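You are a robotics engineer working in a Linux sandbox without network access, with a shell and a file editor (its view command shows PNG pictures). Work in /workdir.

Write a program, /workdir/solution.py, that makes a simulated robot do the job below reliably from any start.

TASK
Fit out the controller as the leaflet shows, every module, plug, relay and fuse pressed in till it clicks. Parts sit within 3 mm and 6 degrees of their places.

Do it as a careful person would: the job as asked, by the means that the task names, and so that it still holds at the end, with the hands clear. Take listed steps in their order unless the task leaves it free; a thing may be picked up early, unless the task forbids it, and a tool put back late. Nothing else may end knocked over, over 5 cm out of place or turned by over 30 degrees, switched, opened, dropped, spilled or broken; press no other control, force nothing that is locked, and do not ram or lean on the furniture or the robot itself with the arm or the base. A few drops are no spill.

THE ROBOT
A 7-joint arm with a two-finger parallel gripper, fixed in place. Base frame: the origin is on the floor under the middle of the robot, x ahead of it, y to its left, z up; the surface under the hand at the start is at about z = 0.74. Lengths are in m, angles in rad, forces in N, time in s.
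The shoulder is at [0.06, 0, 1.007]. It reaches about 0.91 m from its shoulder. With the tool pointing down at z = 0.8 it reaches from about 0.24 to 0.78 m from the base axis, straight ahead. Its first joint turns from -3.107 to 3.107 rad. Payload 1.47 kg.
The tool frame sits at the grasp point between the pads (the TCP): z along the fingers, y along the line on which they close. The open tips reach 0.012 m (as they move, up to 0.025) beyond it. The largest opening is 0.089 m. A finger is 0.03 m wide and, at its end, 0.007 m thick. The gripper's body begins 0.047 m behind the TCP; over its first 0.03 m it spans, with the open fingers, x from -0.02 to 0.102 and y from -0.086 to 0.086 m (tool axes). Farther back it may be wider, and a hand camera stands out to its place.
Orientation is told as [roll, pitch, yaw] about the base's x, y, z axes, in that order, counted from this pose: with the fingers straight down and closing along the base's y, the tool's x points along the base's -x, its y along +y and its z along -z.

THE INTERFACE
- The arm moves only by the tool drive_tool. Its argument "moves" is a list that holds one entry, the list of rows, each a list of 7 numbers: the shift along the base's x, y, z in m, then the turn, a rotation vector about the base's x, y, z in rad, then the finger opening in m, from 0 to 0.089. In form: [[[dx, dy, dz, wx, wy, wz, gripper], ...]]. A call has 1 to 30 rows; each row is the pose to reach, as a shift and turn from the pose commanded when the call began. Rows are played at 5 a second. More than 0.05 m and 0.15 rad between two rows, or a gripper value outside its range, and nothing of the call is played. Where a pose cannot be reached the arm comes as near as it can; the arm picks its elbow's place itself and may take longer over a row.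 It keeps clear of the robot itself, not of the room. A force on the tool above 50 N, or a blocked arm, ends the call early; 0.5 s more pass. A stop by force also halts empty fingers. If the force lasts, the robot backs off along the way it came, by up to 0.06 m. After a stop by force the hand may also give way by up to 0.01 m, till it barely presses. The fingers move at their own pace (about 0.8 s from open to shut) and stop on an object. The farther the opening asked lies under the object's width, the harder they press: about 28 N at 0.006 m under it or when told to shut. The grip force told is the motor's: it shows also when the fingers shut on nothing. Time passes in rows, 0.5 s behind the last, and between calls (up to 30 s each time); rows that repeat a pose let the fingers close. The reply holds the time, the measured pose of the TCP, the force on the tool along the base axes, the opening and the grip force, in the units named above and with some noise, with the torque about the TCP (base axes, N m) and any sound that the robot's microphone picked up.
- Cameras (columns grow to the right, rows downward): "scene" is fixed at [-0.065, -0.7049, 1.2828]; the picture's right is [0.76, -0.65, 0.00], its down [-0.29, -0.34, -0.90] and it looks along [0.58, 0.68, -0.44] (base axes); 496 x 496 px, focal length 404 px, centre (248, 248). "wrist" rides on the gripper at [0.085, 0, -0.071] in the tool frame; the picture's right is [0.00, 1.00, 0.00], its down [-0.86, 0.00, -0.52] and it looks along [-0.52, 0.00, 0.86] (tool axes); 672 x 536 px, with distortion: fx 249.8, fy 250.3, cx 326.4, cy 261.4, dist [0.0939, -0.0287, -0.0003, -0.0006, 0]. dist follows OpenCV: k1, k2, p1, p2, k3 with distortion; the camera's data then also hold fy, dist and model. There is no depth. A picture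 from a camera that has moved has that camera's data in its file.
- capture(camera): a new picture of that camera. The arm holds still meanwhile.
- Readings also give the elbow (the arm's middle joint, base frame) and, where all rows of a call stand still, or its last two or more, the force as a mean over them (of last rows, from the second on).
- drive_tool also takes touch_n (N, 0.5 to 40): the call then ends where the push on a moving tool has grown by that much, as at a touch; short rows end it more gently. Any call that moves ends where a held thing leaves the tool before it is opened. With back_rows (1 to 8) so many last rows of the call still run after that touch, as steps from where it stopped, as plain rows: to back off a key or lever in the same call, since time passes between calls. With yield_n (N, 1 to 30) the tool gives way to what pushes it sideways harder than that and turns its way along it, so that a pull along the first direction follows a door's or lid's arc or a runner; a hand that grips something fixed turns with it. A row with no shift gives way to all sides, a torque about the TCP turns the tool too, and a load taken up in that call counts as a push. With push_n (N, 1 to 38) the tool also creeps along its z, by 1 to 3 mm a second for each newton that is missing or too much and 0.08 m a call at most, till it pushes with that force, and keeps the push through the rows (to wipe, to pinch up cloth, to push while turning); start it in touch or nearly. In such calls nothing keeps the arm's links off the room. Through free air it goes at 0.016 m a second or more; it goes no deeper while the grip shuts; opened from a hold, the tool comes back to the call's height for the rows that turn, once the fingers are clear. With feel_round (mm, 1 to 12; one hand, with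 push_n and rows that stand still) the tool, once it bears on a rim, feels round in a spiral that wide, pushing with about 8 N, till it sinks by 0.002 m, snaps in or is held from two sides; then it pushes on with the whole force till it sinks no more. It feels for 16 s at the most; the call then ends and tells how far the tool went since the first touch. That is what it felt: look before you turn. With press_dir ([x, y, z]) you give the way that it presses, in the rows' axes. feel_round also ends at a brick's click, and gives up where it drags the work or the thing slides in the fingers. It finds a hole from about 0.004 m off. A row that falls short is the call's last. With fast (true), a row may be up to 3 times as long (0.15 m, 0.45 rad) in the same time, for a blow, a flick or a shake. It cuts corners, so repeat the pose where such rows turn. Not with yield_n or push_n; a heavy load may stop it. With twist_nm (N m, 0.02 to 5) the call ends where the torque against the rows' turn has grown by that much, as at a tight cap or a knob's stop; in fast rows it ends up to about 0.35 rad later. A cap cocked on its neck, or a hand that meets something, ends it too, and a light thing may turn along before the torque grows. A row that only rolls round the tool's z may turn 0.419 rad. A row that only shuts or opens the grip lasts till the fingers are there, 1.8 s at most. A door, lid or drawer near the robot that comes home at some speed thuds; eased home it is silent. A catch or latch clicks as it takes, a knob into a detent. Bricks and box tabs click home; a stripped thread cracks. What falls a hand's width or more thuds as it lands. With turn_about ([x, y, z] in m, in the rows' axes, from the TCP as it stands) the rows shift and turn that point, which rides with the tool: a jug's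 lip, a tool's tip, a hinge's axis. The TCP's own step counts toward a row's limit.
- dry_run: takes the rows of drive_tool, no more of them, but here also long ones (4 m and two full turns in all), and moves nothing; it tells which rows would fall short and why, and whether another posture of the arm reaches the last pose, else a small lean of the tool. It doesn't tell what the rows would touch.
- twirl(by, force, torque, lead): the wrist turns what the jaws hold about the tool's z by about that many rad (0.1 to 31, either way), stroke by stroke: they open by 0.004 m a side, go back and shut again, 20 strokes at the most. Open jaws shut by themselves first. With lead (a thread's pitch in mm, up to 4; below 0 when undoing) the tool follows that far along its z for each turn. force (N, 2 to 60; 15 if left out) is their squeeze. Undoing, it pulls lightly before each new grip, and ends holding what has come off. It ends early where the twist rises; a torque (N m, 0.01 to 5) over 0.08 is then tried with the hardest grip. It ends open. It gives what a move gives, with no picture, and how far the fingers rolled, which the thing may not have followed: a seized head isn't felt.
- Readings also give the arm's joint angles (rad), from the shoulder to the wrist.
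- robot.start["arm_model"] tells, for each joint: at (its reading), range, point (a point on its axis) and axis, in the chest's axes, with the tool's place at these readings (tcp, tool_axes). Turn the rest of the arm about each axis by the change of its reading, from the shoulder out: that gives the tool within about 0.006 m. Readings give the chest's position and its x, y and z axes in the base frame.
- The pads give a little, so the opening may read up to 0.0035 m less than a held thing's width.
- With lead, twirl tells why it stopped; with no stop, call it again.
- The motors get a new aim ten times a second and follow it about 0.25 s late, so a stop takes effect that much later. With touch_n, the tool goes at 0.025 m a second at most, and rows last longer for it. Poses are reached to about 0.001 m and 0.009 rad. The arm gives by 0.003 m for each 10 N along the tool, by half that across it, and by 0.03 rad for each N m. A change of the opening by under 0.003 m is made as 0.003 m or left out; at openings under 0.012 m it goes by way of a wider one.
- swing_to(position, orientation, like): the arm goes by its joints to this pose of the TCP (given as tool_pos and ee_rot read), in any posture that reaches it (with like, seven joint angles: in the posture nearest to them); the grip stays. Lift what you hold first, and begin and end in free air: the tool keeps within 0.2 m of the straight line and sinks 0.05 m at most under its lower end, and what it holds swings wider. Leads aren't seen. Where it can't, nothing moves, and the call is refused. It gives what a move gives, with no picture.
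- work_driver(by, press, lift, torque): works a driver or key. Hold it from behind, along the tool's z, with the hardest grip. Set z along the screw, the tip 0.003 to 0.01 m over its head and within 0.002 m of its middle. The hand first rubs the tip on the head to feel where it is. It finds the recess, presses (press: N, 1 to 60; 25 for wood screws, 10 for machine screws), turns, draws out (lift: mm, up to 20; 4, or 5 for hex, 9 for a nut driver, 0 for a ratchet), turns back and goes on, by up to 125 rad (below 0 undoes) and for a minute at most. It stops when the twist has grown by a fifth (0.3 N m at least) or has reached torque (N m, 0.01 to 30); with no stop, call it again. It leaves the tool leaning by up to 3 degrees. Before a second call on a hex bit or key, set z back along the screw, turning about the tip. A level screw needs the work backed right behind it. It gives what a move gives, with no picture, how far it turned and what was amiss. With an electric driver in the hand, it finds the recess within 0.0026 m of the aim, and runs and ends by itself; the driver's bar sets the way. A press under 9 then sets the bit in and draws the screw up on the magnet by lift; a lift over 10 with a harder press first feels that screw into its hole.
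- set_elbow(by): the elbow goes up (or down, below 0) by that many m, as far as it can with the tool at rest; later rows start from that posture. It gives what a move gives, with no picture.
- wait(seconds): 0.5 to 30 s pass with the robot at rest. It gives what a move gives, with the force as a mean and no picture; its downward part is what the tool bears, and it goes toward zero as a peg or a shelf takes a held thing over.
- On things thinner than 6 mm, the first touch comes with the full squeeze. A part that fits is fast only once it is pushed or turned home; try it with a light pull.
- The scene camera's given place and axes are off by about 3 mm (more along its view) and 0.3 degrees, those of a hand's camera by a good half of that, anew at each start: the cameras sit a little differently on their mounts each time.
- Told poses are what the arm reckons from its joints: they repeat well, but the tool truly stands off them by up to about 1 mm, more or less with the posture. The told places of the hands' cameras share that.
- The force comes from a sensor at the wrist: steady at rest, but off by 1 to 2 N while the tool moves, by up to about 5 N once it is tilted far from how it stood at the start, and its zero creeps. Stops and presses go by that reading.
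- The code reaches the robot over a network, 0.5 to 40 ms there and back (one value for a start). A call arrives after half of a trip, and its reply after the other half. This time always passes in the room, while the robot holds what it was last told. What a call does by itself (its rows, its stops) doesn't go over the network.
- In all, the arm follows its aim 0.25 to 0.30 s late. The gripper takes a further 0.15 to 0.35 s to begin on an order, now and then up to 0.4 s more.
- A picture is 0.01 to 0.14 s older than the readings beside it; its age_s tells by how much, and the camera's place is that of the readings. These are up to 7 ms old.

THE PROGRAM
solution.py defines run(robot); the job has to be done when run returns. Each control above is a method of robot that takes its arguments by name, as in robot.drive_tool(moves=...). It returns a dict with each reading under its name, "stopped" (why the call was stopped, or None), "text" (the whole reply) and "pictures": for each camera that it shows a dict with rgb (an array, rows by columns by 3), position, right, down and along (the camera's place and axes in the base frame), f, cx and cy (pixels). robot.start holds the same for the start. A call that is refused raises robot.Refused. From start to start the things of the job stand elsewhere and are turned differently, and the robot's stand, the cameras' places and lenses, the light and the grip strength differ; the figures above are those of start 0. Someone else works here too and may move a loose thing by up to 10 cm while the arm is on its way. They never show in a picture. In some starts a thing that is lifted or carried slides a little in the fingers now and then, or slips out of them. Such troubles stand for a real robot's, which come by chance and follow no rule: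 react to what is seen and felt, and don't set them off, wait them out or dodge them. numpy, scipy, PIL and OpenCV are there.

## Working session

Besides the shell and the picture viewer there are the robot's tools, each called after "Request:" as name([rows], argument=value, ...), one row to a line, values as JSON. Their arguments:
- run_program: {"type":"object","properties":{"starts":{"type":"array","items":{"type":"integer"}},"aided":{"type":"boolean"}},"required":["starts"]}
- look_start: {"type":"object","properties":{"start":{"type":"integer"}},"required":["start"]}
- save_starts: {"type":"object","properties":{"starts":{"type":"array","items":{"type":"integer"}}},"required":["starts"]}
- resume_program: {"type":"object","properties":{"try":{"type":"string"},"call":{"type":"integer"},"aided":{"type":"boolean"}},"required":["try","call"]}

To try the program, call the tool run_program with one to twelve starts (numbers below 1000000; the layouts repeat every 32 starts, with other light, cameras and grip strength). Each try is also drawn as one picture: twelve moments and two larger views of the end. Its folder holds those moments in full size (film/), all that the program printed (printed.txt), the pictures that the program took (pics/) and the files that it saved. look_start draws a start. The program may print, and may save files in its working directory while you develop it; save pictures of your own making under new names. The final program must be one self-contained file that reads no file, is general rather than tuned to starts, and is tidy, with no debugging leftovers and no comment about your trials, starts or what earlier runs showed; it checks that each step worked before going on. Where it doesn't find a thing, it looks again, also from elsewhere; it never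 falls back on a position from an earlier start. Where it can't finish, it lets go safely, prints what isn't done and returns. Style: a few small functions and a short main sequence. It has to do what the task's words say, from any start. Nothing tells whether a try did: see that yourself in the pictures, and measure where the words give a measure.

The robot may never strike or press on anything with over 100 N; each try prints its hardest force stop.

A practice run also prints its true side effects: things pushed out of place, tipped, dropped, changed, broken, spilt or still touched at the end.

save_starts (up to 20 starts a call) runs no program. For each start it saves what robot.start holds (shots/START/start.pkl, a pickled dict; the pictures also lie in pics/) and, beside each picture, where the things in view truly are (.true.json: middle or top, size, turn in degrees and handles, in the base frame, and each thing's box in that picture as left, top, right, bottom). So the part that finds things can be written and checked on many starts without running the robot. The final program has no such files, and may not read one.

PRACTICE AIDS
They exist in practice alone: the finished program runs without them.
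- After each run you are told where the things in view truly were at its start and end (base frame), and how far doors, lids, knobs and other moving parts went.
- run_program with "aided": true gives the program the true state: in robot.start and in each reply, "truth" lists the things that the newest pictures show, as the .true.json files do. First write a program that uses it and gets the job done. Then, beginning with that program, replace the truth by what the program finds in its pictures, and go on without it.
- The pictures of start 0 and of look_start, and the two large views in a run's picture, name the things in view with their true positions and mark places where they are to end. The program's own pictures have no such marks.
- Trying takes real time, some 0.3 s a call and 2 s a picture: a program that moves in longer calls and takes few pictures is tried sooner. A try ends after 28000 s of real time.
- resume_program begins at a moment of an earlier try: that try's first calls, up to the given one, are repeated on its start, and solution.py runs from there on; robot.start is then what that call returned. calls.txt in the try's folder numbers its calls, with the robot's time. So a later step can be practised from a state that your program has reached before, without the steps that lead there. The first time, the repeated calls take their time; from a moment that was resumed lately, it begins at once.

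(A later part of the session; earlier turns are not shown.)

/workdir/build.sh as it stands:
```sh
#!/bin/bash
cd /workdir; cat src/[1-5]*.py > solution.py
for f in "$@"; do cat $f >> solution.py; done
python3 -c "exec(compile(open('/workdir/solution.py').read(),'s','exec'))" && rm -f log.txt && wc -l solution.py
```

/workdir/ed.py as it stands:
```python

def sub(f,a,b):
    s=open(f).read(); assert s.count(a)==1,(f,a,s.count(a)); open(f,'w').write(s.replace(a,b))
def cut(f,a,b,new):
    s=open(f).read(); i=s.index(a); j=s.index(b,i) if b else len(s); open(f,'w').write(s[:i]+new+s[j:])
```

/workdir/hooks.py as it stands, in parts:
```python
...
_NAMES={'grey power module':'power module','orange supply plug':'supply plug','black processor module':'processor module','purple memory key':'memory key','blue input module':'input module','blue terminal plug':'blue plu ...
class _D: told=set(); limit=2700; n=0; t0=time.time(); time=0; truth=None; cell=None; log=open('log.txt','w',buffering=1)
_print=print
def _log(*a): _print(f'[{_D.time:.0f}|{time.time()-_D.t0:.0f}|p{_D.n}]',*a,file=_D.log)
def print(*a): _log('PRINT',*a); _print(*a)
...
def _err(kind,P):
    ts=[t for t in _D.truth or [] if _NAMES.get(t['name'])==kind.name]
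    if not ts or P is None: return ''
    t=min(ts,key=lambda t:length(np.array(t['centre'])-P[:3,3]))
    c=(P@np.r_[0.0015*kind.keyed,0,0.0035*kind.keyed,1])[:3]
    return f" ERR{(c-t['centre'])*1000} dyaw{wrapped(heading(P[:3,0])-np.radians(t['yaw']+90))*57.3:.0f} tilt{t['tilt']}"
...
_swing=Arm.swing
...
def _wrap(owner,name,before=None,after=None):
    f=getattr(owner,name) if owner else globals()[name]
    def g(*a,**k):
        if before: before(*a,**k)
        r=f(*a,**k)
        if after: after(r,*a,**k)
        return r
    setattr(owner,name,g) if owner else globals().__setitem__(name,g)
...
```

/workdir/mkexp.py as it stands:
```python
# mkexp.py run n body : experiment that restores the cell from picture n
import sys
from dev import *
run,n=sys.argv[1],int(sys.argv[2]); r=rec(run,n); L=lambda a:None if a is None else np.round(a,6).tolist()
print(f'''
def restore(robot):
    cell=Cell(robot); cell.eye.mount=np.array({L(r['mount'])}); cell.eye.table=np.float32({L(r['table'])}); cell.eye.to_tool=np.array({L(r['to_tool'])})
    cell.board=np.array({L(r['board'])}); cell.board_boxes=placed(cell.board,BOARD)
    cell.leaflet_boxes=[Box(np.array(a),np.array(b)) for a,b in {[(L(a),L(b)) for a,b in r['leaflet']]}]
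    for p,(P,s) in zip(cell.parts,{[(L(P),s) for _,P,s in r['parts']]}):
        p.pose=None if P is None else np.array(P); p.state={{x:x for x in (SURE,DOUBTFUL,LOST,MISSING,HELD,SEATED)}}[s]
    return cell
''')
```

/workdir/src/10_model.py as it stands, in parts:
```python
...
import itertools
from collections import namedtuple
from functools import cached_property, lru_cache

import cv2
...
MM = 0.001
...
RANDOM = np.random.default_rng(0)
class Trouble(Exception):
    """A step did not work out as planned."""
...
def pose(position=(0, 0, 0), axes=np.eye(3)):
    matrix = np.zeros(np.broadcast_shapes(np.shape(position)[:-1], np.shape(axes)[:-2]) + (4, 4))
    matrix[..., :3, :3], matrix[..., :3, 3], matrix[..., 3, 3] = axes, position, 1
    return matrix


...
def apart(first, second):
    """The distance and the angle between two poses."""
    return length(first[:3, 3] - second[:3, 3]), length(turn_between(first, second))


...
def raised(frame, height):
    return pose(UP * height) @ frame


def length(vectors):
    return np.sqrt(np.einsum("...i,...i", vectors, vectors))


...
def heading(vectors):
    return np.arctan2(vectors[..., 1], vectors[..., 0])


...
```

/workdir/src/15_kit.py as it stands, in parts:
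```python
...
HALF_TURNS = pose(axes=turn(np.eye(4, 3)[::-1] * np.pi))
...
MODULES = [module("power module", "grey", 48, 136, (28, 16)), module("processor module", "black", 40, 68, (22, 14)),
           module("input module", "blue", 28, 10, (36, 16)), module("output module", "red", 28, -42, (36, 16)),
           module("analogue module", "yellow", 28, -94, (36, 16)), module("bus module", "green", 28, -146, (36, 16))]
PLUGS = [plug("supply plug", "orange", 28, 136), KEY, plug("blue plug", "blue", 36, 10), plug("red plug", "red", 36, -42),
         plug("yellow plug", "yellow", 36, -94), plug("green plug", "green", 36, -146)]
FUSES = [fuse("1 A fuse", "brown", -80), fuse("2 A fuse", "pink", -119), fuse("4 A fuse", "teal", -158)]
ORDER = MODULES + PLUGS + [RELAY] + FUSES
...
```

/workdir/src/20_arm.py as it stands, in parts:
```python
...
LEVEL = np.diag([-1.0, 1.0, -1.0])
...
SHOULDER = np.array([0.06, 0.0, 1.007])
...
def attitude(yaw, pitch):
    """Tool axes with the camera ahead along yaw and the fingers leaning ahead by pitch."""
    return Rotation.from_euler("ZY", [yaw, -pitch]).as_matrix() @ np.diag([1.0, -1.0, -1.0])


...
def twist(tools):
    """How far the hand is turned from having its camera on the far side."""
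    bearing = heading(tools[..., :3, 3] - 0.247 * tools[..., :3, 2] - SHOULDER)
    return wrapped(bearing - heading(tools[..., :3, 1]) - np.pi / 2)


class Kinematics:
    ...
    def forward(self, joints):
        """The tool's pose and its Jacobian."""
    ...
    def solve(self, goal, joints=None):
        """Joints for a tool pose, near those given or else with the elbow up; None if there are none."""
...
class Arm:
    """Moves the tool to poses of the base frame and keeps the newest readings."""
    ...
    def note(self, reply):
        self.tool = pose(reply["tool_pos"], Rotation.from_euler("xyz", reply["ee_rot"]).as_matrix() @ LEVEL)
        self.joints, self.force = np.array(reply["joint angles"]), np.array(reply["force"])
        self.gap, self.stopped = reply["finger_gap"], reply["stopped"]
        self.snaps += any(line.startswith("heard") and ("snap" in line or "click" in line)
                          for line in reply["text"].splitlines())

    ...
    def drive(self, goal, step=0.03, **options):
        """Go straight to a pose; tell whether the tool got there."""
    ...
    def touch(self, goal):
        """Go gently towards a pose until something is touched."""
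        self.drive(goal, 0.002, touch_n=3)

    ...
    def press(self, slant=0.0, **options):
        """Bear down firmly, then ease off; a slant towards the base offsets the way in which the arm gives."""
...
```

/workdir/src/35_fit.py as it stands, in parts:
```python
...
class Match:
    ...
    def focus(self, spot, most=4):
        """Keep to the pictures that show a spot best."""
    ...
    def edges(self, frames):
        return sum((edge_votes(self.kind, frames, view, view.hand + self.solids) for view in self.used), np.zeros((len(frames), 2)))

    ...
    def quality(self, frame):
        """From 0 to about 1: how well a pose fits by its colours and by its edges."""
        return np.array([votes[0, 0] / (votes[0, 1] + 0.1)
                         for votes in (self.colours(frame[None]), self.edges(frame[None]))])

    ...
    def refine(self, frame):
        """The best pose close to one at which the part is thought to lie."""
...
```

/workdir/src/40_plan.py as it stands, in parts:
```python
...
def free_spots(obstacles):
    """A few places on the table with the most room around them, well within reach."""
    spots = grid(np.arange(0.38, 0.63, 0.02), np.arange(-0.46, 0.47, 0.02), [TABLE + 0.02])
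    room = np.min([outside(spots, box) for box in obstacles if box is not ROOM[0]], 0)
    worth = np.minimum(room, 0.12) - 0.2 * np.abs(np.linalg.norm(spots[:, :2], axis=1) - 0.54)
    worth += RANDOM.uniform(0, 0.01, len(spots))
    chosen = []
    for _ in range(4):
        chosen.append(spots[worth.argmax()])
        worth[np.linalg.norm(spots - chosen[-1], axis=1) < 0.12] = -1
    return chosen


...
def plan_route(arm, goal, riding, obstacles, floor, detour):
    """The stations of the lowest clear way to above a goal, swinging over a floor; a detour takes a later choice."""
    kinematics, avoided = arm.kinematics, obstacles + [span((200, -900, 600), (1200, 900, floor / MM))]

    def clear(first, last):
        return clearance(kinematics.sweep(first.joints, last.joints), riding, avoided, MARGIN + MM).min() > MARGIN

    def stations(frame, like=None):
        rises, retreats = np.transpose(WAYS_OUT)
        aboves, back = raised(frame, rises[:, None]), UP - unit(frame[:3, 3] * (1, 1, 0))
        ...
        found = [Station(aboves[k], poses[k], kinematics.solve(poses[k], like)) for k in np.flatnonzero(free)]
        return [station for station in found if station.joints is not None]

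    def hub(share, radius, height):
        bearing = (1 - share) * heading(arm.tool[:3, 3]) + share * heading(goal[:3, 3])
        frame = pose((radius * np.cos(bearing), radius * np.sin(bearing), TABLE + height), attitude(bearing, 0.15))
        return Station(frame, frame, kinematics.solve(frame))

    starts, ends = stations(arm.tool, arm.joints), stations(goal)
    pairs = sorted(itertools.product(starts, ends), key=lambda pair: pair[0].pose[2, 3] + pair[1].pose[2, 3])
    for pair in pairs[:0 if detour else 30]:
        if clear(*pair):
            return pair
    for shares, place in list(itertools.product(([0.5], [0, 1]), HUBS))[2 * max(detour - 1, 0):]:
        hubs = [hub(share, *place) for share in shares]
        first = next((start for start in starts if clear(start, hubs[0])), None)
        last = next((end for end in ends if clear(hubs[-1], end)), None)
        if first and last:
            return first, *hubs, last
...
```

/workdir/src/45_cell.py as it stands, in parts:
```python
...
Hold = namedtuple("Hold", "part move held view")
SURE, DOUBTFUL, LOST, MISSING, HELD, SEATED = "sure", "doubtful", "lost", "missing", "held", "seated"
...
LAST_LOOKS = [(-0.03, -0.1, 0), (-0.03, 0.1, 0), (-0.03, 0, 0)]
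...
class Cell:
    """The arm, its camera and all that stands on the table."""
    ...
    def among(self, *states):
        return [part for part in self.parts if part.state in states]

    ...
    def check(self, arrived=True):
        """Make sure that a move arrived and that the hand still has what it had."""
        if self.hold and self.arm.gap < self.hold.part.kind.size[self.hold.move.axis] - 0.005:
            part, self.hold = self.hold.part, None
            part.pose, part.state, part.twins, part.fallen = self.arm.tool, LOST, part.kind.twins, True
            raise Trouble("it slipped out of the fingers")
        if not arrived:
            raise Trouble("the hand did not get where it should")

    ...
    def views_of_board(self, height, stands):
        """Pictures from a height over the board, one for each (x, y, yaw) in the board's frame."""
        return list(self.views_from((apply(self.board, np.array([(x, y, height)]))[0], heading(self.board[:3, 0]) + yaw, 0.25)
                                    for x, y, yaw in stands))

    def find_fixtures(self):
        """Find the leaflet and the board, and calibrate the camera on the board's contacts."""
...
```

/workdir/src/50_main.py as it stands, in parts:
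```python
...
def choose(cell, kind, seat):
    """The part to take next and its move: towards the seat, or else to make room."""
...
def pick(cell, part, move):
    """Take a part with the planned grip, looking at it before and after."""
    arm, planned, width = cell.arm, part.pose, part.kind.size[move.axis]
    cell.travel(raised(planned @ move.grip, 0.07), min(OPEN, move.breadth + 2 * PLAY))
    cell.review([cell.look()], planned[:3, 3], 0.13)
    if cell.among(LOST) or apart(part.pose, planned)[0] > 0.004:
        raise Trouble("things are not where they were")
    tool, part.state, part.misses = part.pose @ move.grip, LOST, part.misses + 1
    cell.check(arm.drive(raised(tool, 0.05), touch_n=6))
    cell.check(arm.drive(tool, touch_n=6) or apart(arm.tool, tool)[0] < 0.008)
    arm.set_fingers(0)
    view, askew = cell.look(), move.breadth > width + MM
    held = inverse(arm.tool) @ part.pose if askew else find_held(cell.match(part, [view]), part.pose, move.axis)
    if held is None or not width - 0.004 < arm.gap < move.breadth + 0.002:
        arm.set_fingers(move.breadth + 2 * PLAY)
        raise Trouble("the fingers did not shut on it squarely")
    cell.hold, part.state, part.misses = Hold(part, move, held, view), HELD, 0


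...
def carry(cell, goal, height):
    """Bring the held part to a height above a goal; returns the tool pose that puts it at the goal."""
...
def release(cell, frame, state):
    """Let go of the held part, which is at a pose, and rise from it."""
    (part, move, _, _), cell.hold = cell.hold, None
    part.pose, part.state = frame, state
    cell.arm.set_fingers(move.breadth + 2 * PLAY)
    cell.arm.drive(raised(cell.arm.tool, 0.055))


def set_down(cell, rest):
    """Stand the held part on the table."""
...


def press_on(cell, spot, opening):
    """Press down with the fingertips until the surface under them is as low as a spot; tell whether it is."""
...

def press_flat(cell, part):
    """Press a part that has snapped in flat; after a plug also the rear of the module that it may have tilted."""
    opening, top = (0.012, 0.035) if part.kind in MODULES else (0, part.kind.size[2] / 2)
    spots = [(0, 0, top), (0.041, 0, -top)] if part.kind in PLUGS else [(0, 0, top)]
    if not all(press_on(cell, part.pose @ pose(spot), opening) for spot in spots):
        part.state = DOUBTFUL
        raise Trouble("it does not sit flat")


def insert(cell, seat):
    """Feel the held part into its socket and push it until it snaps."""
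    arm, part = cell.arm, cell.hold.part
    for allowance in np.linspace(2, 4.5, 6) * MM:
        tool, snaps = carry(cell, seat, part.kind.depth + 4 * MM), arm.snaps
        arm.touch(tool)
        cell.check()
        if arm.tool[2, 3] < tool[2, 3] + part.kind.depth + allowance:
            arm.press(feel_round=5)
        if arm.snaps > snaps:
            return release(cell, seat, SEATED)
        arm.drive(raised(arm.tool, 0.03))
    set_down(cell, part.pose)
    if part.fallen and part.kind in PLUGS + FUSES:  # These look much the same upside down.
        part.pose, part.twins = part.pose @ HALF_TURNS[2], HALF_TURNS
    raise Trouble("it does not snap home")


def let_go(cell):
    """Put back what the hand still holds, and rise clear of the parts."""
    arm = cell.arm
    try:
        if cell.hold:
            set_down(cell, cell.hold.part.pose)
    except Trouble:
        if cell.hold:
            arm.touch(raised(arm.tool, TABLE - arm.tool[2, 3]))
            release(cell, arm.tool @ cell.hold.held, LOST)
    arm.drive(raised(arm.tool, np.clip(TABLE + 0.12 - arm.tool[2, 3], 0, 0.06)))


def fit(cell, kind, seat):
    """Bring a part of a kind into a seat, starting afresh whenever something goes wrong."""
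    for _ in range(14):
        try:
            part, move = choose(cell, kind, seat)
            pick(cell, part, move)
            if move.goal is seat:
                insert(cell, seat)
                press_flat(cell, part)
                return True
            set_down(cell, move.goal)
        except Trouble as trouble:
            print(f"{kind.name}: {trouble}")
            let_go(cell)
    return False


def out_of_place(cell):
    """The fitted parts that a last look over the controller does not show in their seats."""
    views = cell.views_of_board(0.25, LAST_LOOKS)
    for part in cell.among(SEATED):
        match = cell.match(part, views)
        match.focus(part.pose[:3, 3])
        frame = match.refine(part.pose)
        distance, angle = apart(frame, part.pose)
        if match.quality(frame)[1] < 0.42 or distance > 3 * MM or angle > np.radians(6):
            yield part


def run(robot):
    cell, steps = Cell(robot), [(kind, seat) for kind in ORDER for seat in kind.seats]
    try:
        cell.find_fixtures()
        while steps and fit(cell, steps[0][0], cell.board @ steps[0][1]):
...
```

```bash
cd /workdir && cat > exp16.py <<'E'
def run(robot):
    arm=Arm(robot); K=arm.kinematics; arm.opening=0.0
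    arm.drive(raised(arm.tool,0.03)); arm.drive(pose((-0.07,-0.04,0.08))@arm.tool)
    hub=pose((0.5,0.1,0.98),attitude(0.2,0.15)); qh=K.solve(hub)
    def attempt(tag,goal,like):
        _swing(arm,hub,qh)
        ang=Rotation.from_matrix(goal[:3,:3]@LEVEL).as_euler('xyz').tolist()
        try:
            r=robot.swing_to(position=goal[:3,3].tolist(),orientation=ang,**({} if like is None else {'like':list(map(float,like))})); arm.note(r); arm.aim=arm.tool
            _print(tag,None if like is None else np.round(like,2).tolist(),'->',np.round(arm.joints,2).tolist(),arm.gap)
        except robot.Refused as e: _print(tag,None if like is None else np.round(like,2).tolist(),'REFUSED',e)
    G=K.forward(np.array([0.55, 0.47, -0.51, 1.98, -1.95, -0.12, 2.17]))[0]; _print(G[:3,3]*1000,arm.gap)
    b=heading(G[:3,3]-0.247*G[:3,2]-SHOULDER)
    attempt('own',G,K.solve(G)); attempt('none',G,None); attempt('hub',G,qh)
    for j3,j6 in [(-0.6,1.2),(0,1.2),(0,-0.6),(0.3,1.2),(0.3,-0.6),(0.9,1.2)]:
        attempt('fam',G,K.solve(G,np.array([b-0.5*j3,0.4,j3,1.8,0,j6,twist(G)])))
    for h in (0.02,0.05,0.1): attempt(f'up {h}',raised(G,h),K.solve(raised(G,h)))
    _swing(arm,hub,qh); _print('drive',arm.drive(raised(G,0.03)),np.round(arm.joints,2).tolist(),apart(arm.tool,raised(G,0.03)))
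E
./build.sh hooks.py exp16.py
```

```text
1494 solution.py
```

Request:
resume_program(try="037_start19", call=64, aided=true)

```text
start 19: the program ran to its end; ended at 140 s after 28 calls; force stops 0; side effects: plc power is still touched; picture: runs/039_start19/film.png
truly, at the start (base frame, m): grey power module middle [0.766, 0.43, 0.771], turned -88.0 degrees; orange supply plug middle [0.655, -0.235, 0.753], turned -106.0 degrees; black processor module middle [0.761, -0.233, 0.771], turned -60.0 degrees; purple memory key middle [0.514, 0.359, 0.753], turned -132.0 degrees; blue input module middle [0.666, 0.357, 0.771], turned -108.0 degrees; blue terminal plug middle [0.568, 0.186, 0.753], turned -81.0 degrees; red output module middle [0.778, -0.424, 0.771], turned -104.0 degrees; red terminal plug middle [0.634, -0.285, 0.753], turned -131.0 degrees; yellow analogue module middle [0.736, -0.352, 0.771], turned -107.0 degrees; yellow terminal plug middle [0.458, -0.309, 0.753], turned -111.0 degrees; green bus module middle [0.654, 0.263, 0.771], turned -95.0 degrees; green terminal plug middle [0.668, 0.205, 0.753], turned -85.0 degrees; plug-in relay middle [0.474, 0.4, 0.758], turned -91.0 degrees; plug-in relay middle [0.544, -0.227, 0.758], turned -99.0 degrees; plug-in relay middle [0.379, 0.221, 0.758], turned -118.0 degrees; plug-in relay middle [0.436, -0.223, 0.758], turned -70.0 degrees
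truly, at the end (base frame, m): grey power module middle [0.645, 0.112, 0.853], turned -90.0 degrees; orange supply plug middle [0.655, -0.235, 0.753], turned -106.0 degrees; black processor module middle [0.761, -0.233, 0.771], turned -60.0 degrees; purple memory key middle [0.514, 0.359, 0.753], turned -132.0 degrees; blue input module middle [0.666, 0.357, 0.771], turned -108.0 degrees; blue terminal plug middle [0.568, 0.186, 0.753], turned -81.0 degrees; red output module middle [0.778, -0.424, 0.771], turned -104.0 degrees; red terminal plug middle [0.634, -0.285, 0.753], turned -131.0 degrees; yellow analogue module middle [0.736, -0.352, 0.771], turned -107.0 degrees; yellow terminal plug middle [0.458, -0.309, 0.753], turned -111.0 degrees; green bus module middle [0.654, 0.263, 0.771], turned -95.0 degrees; green terminal plug middle [0.668, 0.205, 0.753], turned -85.0 degrees; plug-in relay middle [0.474, 0.4, 0.758], turned -91.0 degrees; plug-in relay middle [0.544, -0.227, 0.758], turned -99.0 degrees; plug-in relay middle [0.379, 0.221, 0.758], turned -118.0 degrees; plug-in relay middle [0.436, -0.223, 0.758], turned -70.0 degrees
[639.4 112.3 836.6] 0.048
own [0.55, 0.47, -0.52, 1.98, -1.95, -0.12, 2.17] REFUSED it found no way there; nothing moved
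none None -> [0.68, 0.44, -0.42, 2.31, 0.22, -0.24, 0.13] 0.048
hub [0.23, -0.18, -0.0, 2.23, -0.0, 0.93, 0.03] -> [0.67, 0.44, -0.41, 2.3, 0.25, -0.24, 0.11] 0.048
fam [0.72, 0.45, -0.51, 2.31, 0.0, -0.24, 0.34] -> [0.71, 0.44, -0.49, 2.31, 0.05, -0.23, 0.29] 0.048
fam [0.88, 0.57, -0.9, 2.14, -1.22, -0.31, 1.55] REFUSED it found no way there; nothing moved
fam [0.55, 0.44, -0.19, 2.24, 0.8, -0.25, -0.43] -> [0.57, 0.44, -0.22, 2.26, 0.69, -0.25, -0.32] 0.048
fam [0.16, 0.4, -0.08, 2.05, -1.79, 0.04, 1.88] REFUSED it found no way there; nothing moved
fam [0.41, 0.45, 0.01, 2.15, 1.17, -0.29, -0.82] REFUSED it found no way there; nothing moved
fam [-0.39, 0.45, 0.54, 2.09, -1.8, 0.25, 1.75] -> [-0.38, 0.45, 0.53, 2.09, -1.8, 0.25, 1.75] 0.048
up 0.02 [0.47, 0.38, -0.43, 2.1, -1.5, -0.07, 1.67] REFUSED it found no way there; nothing moved
up 0.05 [0.31, 0.27, -0.23, 2.17, -1.21, 0.01, 1.32] -> [0.35, 0.28, -0.27, 2.18, -1.15, 0.0, 1.27] 0.048
up 0.1 [0.2, 0.15, -0.07, 2.22, -0.82, 0.11, 0.93] -> [0.21, 0.15, -0.08, 2.22, -0.79, 0.11, 0.91] 0.048
drive True [0.68, 0.38, -0.64, 2.19, -1.09, -0.13, 1.3] (np.float64(0.0009141604243999853), np.float64(0.002703708279561177))
```

```bash
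cd /workdir && rm -rf runs/03[89]*/pics; python3 mkexp.py 037_start16 55 > exp17.py && cat >> exp17.py <<'E'
def report(cell):
    views = cell.views_of_board(0.25, LAST_LOOKS)
    for part in cell.among(SEATED):
        match = cell.match(part, views); match.focus(part.pose[:3, 3]); frame = match.refine(part.pose)
        _print(part.kind.name,np.round(match.quality(frame),2).tolist(),np.round(match.quality(part.pose),2).tolist(),(frame-part.pose)[:3,3]*1000,round(apart(frame,part.pose)[1]*57.3,1),_err(part.kind,part.pose))
def run(robot):
    cell=restore(robot); report(cell)
    for k in (2,3):
        _print('rear',k,press_on(cell,cell.parts[k].pose@pose((0.025,0,0.028)),0))
    report(cell)
    for k in (2,3):
        _print('mid',k,press_on(cell,cell.parts[k].pose@pose((0,0,0.035)),0.012))
    report(cell)
E
./build.sh hooks.py exp17.py
```

```text
1498 solution.py
```

Request:
resume_program(try="037_start16", call=348, aided=true)

```text
start 16: the program ran to its end; ended at 694 s after 57 calls; force stops 0; side effects: none; picture: runs/040_start16/film.png
truly, at the start (base frame, m): grey power module middle [0.655, 0.419, 0.771], turned -89.0 degrees; orange supply plug middle [0.48, -0.139, 0.753], turned -84.0 degrees; black processor module middle [0.652, -0.237, 0.771], turned -101.0 degrees; purple memory key middle [0.462, 0.295, 0.753], turned -65.0 degrees; blue input module middle [0.7, 0.317, 0.771], turned -103.0 degrees; blue terminal plug middle [0.484, 0.198, 0.753], turned -121.0 degrees; red output module middle [0.726, -0.46, 0.771], turned -117.0 degrees; red terminal plug middle [0.471, -0.335, 0.753], turned -72.0 degrees; yellow analogue module middle [0.693, -0.331, 0.771], turned -82.0 degrees; yellow terminal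 plug middle [0.459, -0.206, 0.753], turned -113.0 degrees; green bus module middle [0.675, 0.216, 0.771], turned -93.0 degrees; green terminal plug middle [0.574, 0.238, 0.753], turned -108.0 degrees; plug-in relay middle [0.47, 0.357, 0.758], turned -85.0 degrees; plug-in relay middle [0.429, -0.274, 0.758], turned -72.0 degrees; plug-in relay middle [0.522, 0.315, 0.758], turned -107.0 degrees; plug-in relay middle [0.523, -0.323, 0.758], turned -75.0 degrees
truly, at the end (base frame, m): grey power module middle [0.646, 0.116, 0.787], turned -90.0 degrees; orange supply plug middle [0.628, 0.116, 0.825], turned -90.0 degrees; black processor module middle [0.646, 0.048, 0.787], turned -90.0 degrees; purple memory key middle [0.628, 0.048, 0.825], turned -90.0 degrees; blue input module middle [0.645, -0.01, 0.787], turned -90.0 degrees; blue terminal plug middle [0.484, 0.199, 0.753], turned -121.0 degrees; red output module middle [0.646, -0.062, 0.787], turned -90.0 degrees; red terminal plug middle [0.471, -0.335, 0.753], turned -72.0 degrees; yellow analogue module middle [0.646, -0.114, 0.788], turned -90.0 degrees; yellow terminal plug middle [0.459, -0.206, 0.753], turned -113.0 degrees; green bus module middle [0.646, -0.166, 0.787], turned -90.0 degrees; green terminal plug middle [0.574, 0.238, 0.753], turned -108.0 degrees; plug-in relay middle [0.47, 0.357, 0.758], turned -85.0 degrees; plug-in relay middle [0.429, -0.274, 0.758], turned -72.0 degrees; plug-in relay middle [0.522, 0.315, 0.758], turned -107.0 degrees; plug-in relay middle [0.523, -0.323, 0.758], turned -75.0 degrees
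power module [0.35, 0.79] [0.35, 0.65] [ 0.3 -0.3 -0.4] 0.5  ERR[-1.2  0.5  0.6] dyaw0 tilt0
processor module [0.35, 0.69] [0.35, 0.6] [ 0.4 -0.3 -0.9] 0.0  ERR[-1.1  0.5  0.6] dyaw0 tilt0
input module [0.64, 0.49] [0.52, 0.17] [-4.4 -1.   1.5] 0.4  ERR[ 2.9  0.5 -5.4] dyaw0 tilt8
output module [0.54, 0.7] [0.55, 0.34] [ 0.2  3.1 -0.1] 1.1  ERR[-1.1 -2.5 -1.4] dyaw0 tilt5
analogue module [0.1, 0.88] [0.1, 0.84] [0.  0.  0.5] 0.7  ERR[-1.1  0.5 -0.4] dyaw0 tilt0
bus module [0.45, 0.89] [0.45, 0.76] [ 0.4  0.2 -0.5] 0.8  ERR[-1.1  0.5  0.6] dyaw0 tilt0
supply plug [0.5, 0.79] [0.57, 0.71] [ 0.1 -0.4 -0.4] 0.4  ERR[-0.7  0.5  0.1] dyaw0 tilt0
memory key [0.0, 0.64] [0.0, 0.57] [ 0.  -0.4 -1. ] 1.3  ERR[-0.6  0.5  0.1] dyaw0 tilt0
rear 2 True
rear 3 True
power module [0.35, 0.77] [0.35, 0.65] [ 0.3 -0.3 -0.1] 0.5  ERR[-1.2  0.5  0.6] dyaw0 tilt0
processor module [0.36, 0.73] [0.36, 0.6] [ 0.5 -0.2 -0.6] 0.1  ERR[-1.1  0.5  0.6] dyaw0 tilt0
input module [0.75, 0.74] [0.67, 0.62] [-0.8 -0.3  0.3] 0.4  ERR[-0.1  0.5 -0.4] dyaw0 tilt1
output module [0.56, 0.78] [0.54, 0.73] [ 0.4 -0.2 -1.1] 0.3  ERR[-1.1  0.5  0.6] dyaw0 tilt0
analogue module [0.17, 0.83] [0.19, 0.77] [0.1 0.3 0. ] 1.3  ERR[-1.1  0.5 -0.4] dyaw0 tilt0
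bus module [0.45, 0.88] [0.44, 0.71] [ 0.6  0.2 -0.5] 0.8  ERR[-1.1  0.5  0.6] dyaw0 tilt0
supply plug [0.51, 0.78] [0.55, 0.69] [ 0.1 -0.6  0. ] 0.6  ERR[-0.7  0.5  0.1] dyaw0 tilt0
memory key [0.0, 0.66] [0.0, 0.6] [ 0.1 -0.4 -0.5] 0.5  ERR[-0.6  0.5  0.1] dyaw0 tilt0
mid 2 True
mid 3 True
power module [0.34, 0.76] [0.33, 0.58] [ 0.4 -0.4 -0.3] 0.6  ERR[-1.2  0.5  0.6] dyaw0 tilt0
processor module [0.35, 0.72] [0.36, 0.59] [ 0.5 -0.3 -0.6] 0.1  ERR[-1.1  0.5  0.6] dyaw0 tilt0
input module [0.74, 0.79] [0.69, 0.75] [-0.2 -0.4 -0.1] 0.3  ERR[-0.1  0.5  0.6] dyaw0 tilt0
output module [0.51, 0.77] [0.5, 0.75] [ 0.2 -0.2 -0.3] 0.1  ERR[-1.1  0.5  0.6] dyaw0 tilt0
analogue module [0.14, 0.86] [0.17, 0.79] [ 0.3 -0.1  0.5] 0.5  ERR[-1.1  0.5 -0.4] dyaw0 tilt0
bus module [0.43, 0.88] [0.43, 0.7] [ 0.6  0.3 -0.3] 0.6  ERR[-1.1  0.5  0.6] dyaw0 tilt0
supply plug [0.5, 0.79] [0.58, 0.67] [ 0.2 -0.8 -0. ] 0.1  ERR[-0.7  0.5  0.1] dyaw0 tilt0
memory key [0.0, 0.68] [0.0, 0.59] [ 0.1 -0.5 -0.5] 0.8  ERR[-0.6  0.5  0.1] dyaw0 tilt0
```

```bash
cd /workdir && grep -v "  refine" runs/040_start16/log.txt | cut -c1-170
```

```text
[609|686|p0]    reply ['taken']
[615|691|p1] UNSEATED input module  ERR[ 2.9  0.5 -5.4] dyaw0 tilt8
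[632|709|p3]    drive fell short [ 1.1  0.2 13. ] [-0.1 -0.3 -0.1] [1. 0. 2.] stopped in row 18: t
[635|715|p3]   press {'slant': 0.42} snaps 0 went [-5.   0.5 -9.3] [1.2 0.6 2.6]
[643|722|p3]    drive fell short [ 0.6 -0.1  5. ] [ 0.   0.  -0.1] [-0.1  0.6  1.3] stopped in row 22: t
[647|725|p3]   press {'slant': 0.42} snaps 0 went [-1.9 -1.3 -1.7] [-0.6 -0.8  4. ]
[670|745|p6]    drive fell short [ 0.3 -0.1  4.1] [-0.1  0.  -0.1] [0.3 0.4 1.2] stopped in row 23: t
[674|748|p6]   press {'slant': 0.42} snaps 0 went [ 0.2 -0.1 -0.8] [1.8 0.7 3.5]
[680|753|p6]    drive fell short [-0.5  0.2  3.4] [-0.1  0.  -0.1] [0.1 0.3 1.4] stopped in row 13: t
[684|757|p6]   press {'slant': 0.42} snaps 0 went [ 0.1 -0.1 -0.1] [0.6 0.  3.3]
```

```bash
cd /workdir && rm -rf runs/040*/pics; python3 - <<'E'
from ed import *
f='src/50_main.py'
cut(f,'def press_flat','def let_go','''def press_flat(cell, part):
    """Press a seated part flat, and the rear of the module that it is or sits on; tell whether that worked."""
    top = part.kind.size[2] / 2
    spots = [((0, 0, top), 0)] + [((0.041, 0, -top), 0)] * (part.kind in PLUGS)
    if part.kind in MODULES:
        spots = [((0, 0, 0.035), 0.012), ((0.025, 0, top), 0)]
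    return all([press_on(cell, part.pose @ pose(spot), opening) for spot, opening in spots])


def out_of_place(cell, shift, tilt):
    """The fitted parts that a look over the controller does not show within some limits of their seats."""
    views, found = cell.views_of_board(0.25, CHECK_LOOKS), []
    for part in cell.among(SEATED):
        match = cell.match(part, views)
        match.focus(part.pose[:3, 3])
        frame = match.refine(part.pose)
        distance, angle = apart(frame, part.pose)
        if match.quality(frame)[1] < 0.42 or distance > shift or angle > np.radians(tilt):
            found.append(part)
    return found


def straighten(cell):
    """Press fitted parts flat again that have been pushed askew since."""
    for part in out_of_place(cell, 2 * MM, 4):
        stack = [other for other in cell.among(SEATED) if length((other.pose - part.pose)[:2, 3]) < 0.02]
        with suppress(Trouble):
            press_flat(cell, stack[-1])


def insert(cell, seat):
    """Feel the held part into its socket, more widely with each try, and push it until it snaps."""
    arm, part, bottomed = cell.arm, cell.hold.part, 0
    for allowance, width in np.linspace((2 * MM, 3), (4.5 * MM, 5), 6):
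        tool, snaps = carry(cell, seat, part.kind.depth + 4 * MM), arm.snaps
        arm.touch(tool)
        cell.check()
        if arm.tool[2, 3] < tool[2, 3] + part.kind.depth + allowance:
            arm.press(feel_round=float(width))
        if arm.snaps > snaps:
            return release(cell, seat, SEATED)
        bottomed += arm.tool[2, 3] < tool[2, 3] + 1.5 * MM
        arm.drive(raised(arm.tool, 0.03))
        if bottomed == 2:
            break
    set_down(cell, part.pose)
    if bottomed == 2 and part.fallen and part.kind in PLUGS + FUSES:  # These look much the same upside down.
        part.pose, part.twins = part.pose @ HALF_TURNS[2], HALF_TURNS
    straighten(cell)
    raise Trouble("it does not snap home")


''')
cut(f,'def fit(',None,'''def fit(cell, kind, seat):
    """Bring a part of a kind into a seat, starting afresh whenever something goes wrong."""
    for _ in range(16):
        try:
            part, move = choose(cell, kind, seat)
            pick(cell, part, move)
            if move.goal is not seat:
                set_down(cell, move.goal)
                part.misses = 0
                continue
            insert(cell, seat)
            if press_flat(cell, part):
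                return True
            part.state = DOUBTFUL
            raise Trouble("it does not sit flat")
        except Trouble as trouble:
            print(f"{kind.name}: {trouble}")
            let_go(cell)
    return False


def run(robot):
    cell, steps = Cell(robot), [(kind, seat) for kind in ORDER for seat in kind.seats]
    try:
        cell.find_fixtures()
        while steps and fit(cell, steps[0][0], cell.board @ steps[0][1]):
            if steps.pop(0)[0] in (MODULES[-1], PLUGS[-1], FUSES[-1]):
                straighten(cell)
        steps += [(part.kind, part.pose) for part in out_of_place(cell, 3 * MM, 6)]
    except Trouble as trouble:
        print(trouble)
    print("Not fitted: " + ", ".join(kind.name for kind, _ in steps) if steps else "All parts are fitted.")
''')
sub(f,"cell.hold, part.state, part.misses = Hold(part, move, held, view), HELD, 0","cell.hold, part.state = Hold(part, move, held, view), HELD")
f='src/45_cell.py'
sub(f,"LAST_LOOKS","CHECK_LOOKS")
sub(f,"            part.pose, part.state, part.twins, part.fallen = self.arm.tool, LOST, part.kind.twins, True\n","            part.pose, part.state, part.twins = self.arm.tool, LOST, part.kind.twins\n            part.misses, part.fallen = 0, True\n")
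sub('src/10_model.py',"from collections import namedtuple\n","from collections import namedtuple\nfrom contextlib import suppress\n")
f='src/40_plan.py'
sub(f,"    starts, ends = stations(arm.tool, arm.joints), stations(goal)\n","    starts, ends = stations(arm.tool, arm.joints), stations(goal)\n    starts, ends = starts[detour:] + starts[:detour], ends[2 * detour:] + ends[:2 * detour]\n")
sub(f,'swinging over a floor; a detour takes a later choice."""','swinging over a floor; a detour goes higher."""')
sub(f,'''with the most room around them, well within reach."""''','''with the most room around them, well within reach and off its edges."""''')
sub(f,"    worth += RANDOM.uniform(0, 0.01, len(spots))\n","    worth += 0.15 * np.minimum(spots[:, :2] - (0.5, -0.33), 0).sum(1) + RANDOM.uniform(0, 0.01, len(spots))\n")
E
cat >> hooks.py <<'E'
_wrap(None,'out_of_place',after=lambda r,cell,*a:_log('CHECK',a,[p.kind.name+_err(p.kind,p.pose) for p in r]))
_wrap(None,'plan_route',after=lambda r,arm,goal,riding,obst,floor,detour: detour and _log('   route',detour,len(r),[np.round(s.pose[:3,3]*1000).tolist() for s in r]))
E
python3 mkexp.py 037_start16 55 > exp17.py && cat >> exp17.py <<'E'
def run(robot):
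    cell=restore(robot); straighten(cell); out_of_place(cell,0.002,4)
E
./build.sh hooks.py exp17.py
```

```text
1510 solution.py
```

Request:
resume_program(try="037_start16", call=348, aided=true)

```text
start 16: the program ran to its end; ended at 692 s after 55 calls; force stops 0; side effects: none; picture: runs/041_start16/film.png
truly, at the start (base frame, m): grey power module middle [0.655, 0.419, 0.771], turned -89.0 degrees; orange supply plug middle [0.48, -0.139, 0.753], turned -84.0 degrees; black processor module middle [0.652, -0.237, 0.771], turned -101.0 degrees; purple memory key middle [0.462, 0.295, 0.753], turned -65.0 degrees; blue input module middle [0.7, 0.317, 0.771], turned -103.0 degrees; blue terminal plug middle [0.484, 0.198, 0.753], turned -121.0 degrees; red output module middle [0.726, -0.46, 0.771], turned -117.0 degrees; red terminal plug middle [0.471, -0.335, 0.753], turned -72.0 degrees; yellow analogue module middle [0.693, -0.331, 0.771], turned -82.0 degrees; yellow terminal plug middle [0.459, -0.206, 0.753], turned -113.0 degrees; green bus module middle [0.675, 0.216, 0.771], turned -93.0 degrees; green terminal plug middle [0.574, 0.238, 0.753], turned -108.0 degrees; plug-in relay middle [0.47, 0.357, 0.758], turned -85.0 degrees; plug-in relay middle [0.429, -0.274, 0.758], turned -72.0 degrees; plug-in relay middle [0.522, 0.315, 0.758], turned -107.0 degrees; plug-in relay middle [0.523, -0.323, 0.758], turned -75.0 degrees
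truly, at the end (base frame, m): grey power module middle [0.646, 0.116, 0.787], turned -90.0 degrees; orange supply plug middle [0.628, 0.116, 0.825], turned -90.0 degrees; black processor module middle [0.646, 0.048, 0.787], turned -90.0 degrees; purple memory key middle [0.628, 0.048, 0.825], turned -90.0 degrees; blue input module middle [0.645, -0.01, 0.787], turned -90.0 degrees; blue terminal plug middle [0.484, 0.199, 0.753], turned -121.0 degrees; red output module middle [0.646, -0.062, 0.787], turned -90.0 degrees; red terminal plug middle [0.471, -0.335, 0.753], turned -72.0 degrees; yellow analogue module middle [0.646, -0.114, 0.788], turned -90.0 degrees; yellow terminal plug middle [0.459, -0.206, 0.753], turned -113.0 degrees; green bus module middle [0.646, -0.166, 0.787], turned -90.0 degrees; green terminal plug middle [0.574, 0.238, 0.753], turned -108.0 degrees; plug-in relay middle [0.47, 0.357, 0.758], turned -85.0 degrees; plug-in relay middle [0.429, -0.274, 0.758], turned -72.0 degrees; plug-in relay middle [0.522, 0.315, 0.758], turned -107.0 degrees; plug-in relay middle [0.523, -0.323, 0.758], turned -75.0 degrees
```

```bash
cd /workdir && grep -v "  refine" runs/041_start16/log.txt | cut -c1-200; rm -rf runs/041*/pics; ./build.sh hooks.py
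```

```text
[609|0|p0]    reply ['taken']
[615|5|p1] UNSEATED input module  ERR[ 2.9  0.5 -5.4] dyaw0 tilt8
[620|11|p3] CHECK (0.002, 4) ['input module ERR[ 2.9  0.5 -5.4] dyaw0 tilt8', 'output module ERR[-1.1 -2.5 -1.4] dyaw0 tilt5']
[632|16|p3]    drive fell short [ 0.5 -0.1  9.1] [-0.  -0.1 -0.1] [0.5 0.6 1. ] stopped in row 20: t
[635|20|p3]   press {'slant': 0.42} snaps 0 went [-1.   0.2 -1.1] [2.4 0.5 3. ]
[641|24|p3]    drive fell short [0.2 0.  7.9] [-0.  -0.1 -0.1] [0.1 0.8 0.9] stopped in row 11: t
[644|28|p3]   press {'slant': 0.42} snaps 0 went [-0.4 -0.1 -2. ] [1.7 0.8 3.4]
[654|35|p3]    drive fell short [ 0.8 -0.1  7.1] [-0.  -0.1 -0.1] [0.3 0.7 0.4] stopped in row 21: t
[657|39|p3]   press {'slant': 0.42} snaps 0 went [-2.2  0.3 -3.8] [2.1 1.  3.1]
[664|44|p3]    drive fell short [-0.6  0.   4.4] [-0.1 -0.1 -0.1] [0.2 0.1 0.7] stopped in row 12: t
[669|50|p3]   press {'slant': 0.42} snaps 0 went [-0.6  0.  -1.1] [0.2 0.2 3.7]
[678|57|p3]    drive fell short [0.3 0.  3.3] [ 0.   0.2 -0.1] [0.2 0.4 1. ] stopped in row 22: t
[682|62|p3]   press {'slant': 0.42} snaps 0 went [ 0.  -0.1 -0.2] [ 1.2 -0.1  3.2]
[692|72|p6] CHECK (0.002, 4) []
1499 solution.py
```

```bash
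cd /workdir && python3 - <<'E'
from ed import *
sub('src/50_main.py',"spots = [((0, 0, 0.035), 0.012), ((0.025, 0, top), 0)]","spots = [((0.025, 0, top), 0), ((0, 0, 0.035), 0.012)]")
E
sed -i 's/limit=2700/limit=3600/' hooks.py; ./build.sh hooks.py; sed -i "s/'feel_round': \\\\d\\\\}/'feel_round': [\\\\d.]+\\\\}/" tstat2.py; grep -n feel_round tstat2.py
```

```text
1499 solution.py
9:        m=re.match(r"\[(\d+).*press \{'feel_round': [\d.]+\} snaps (\d) went \[(.*?)\] \[(.*?)\]",l)
```

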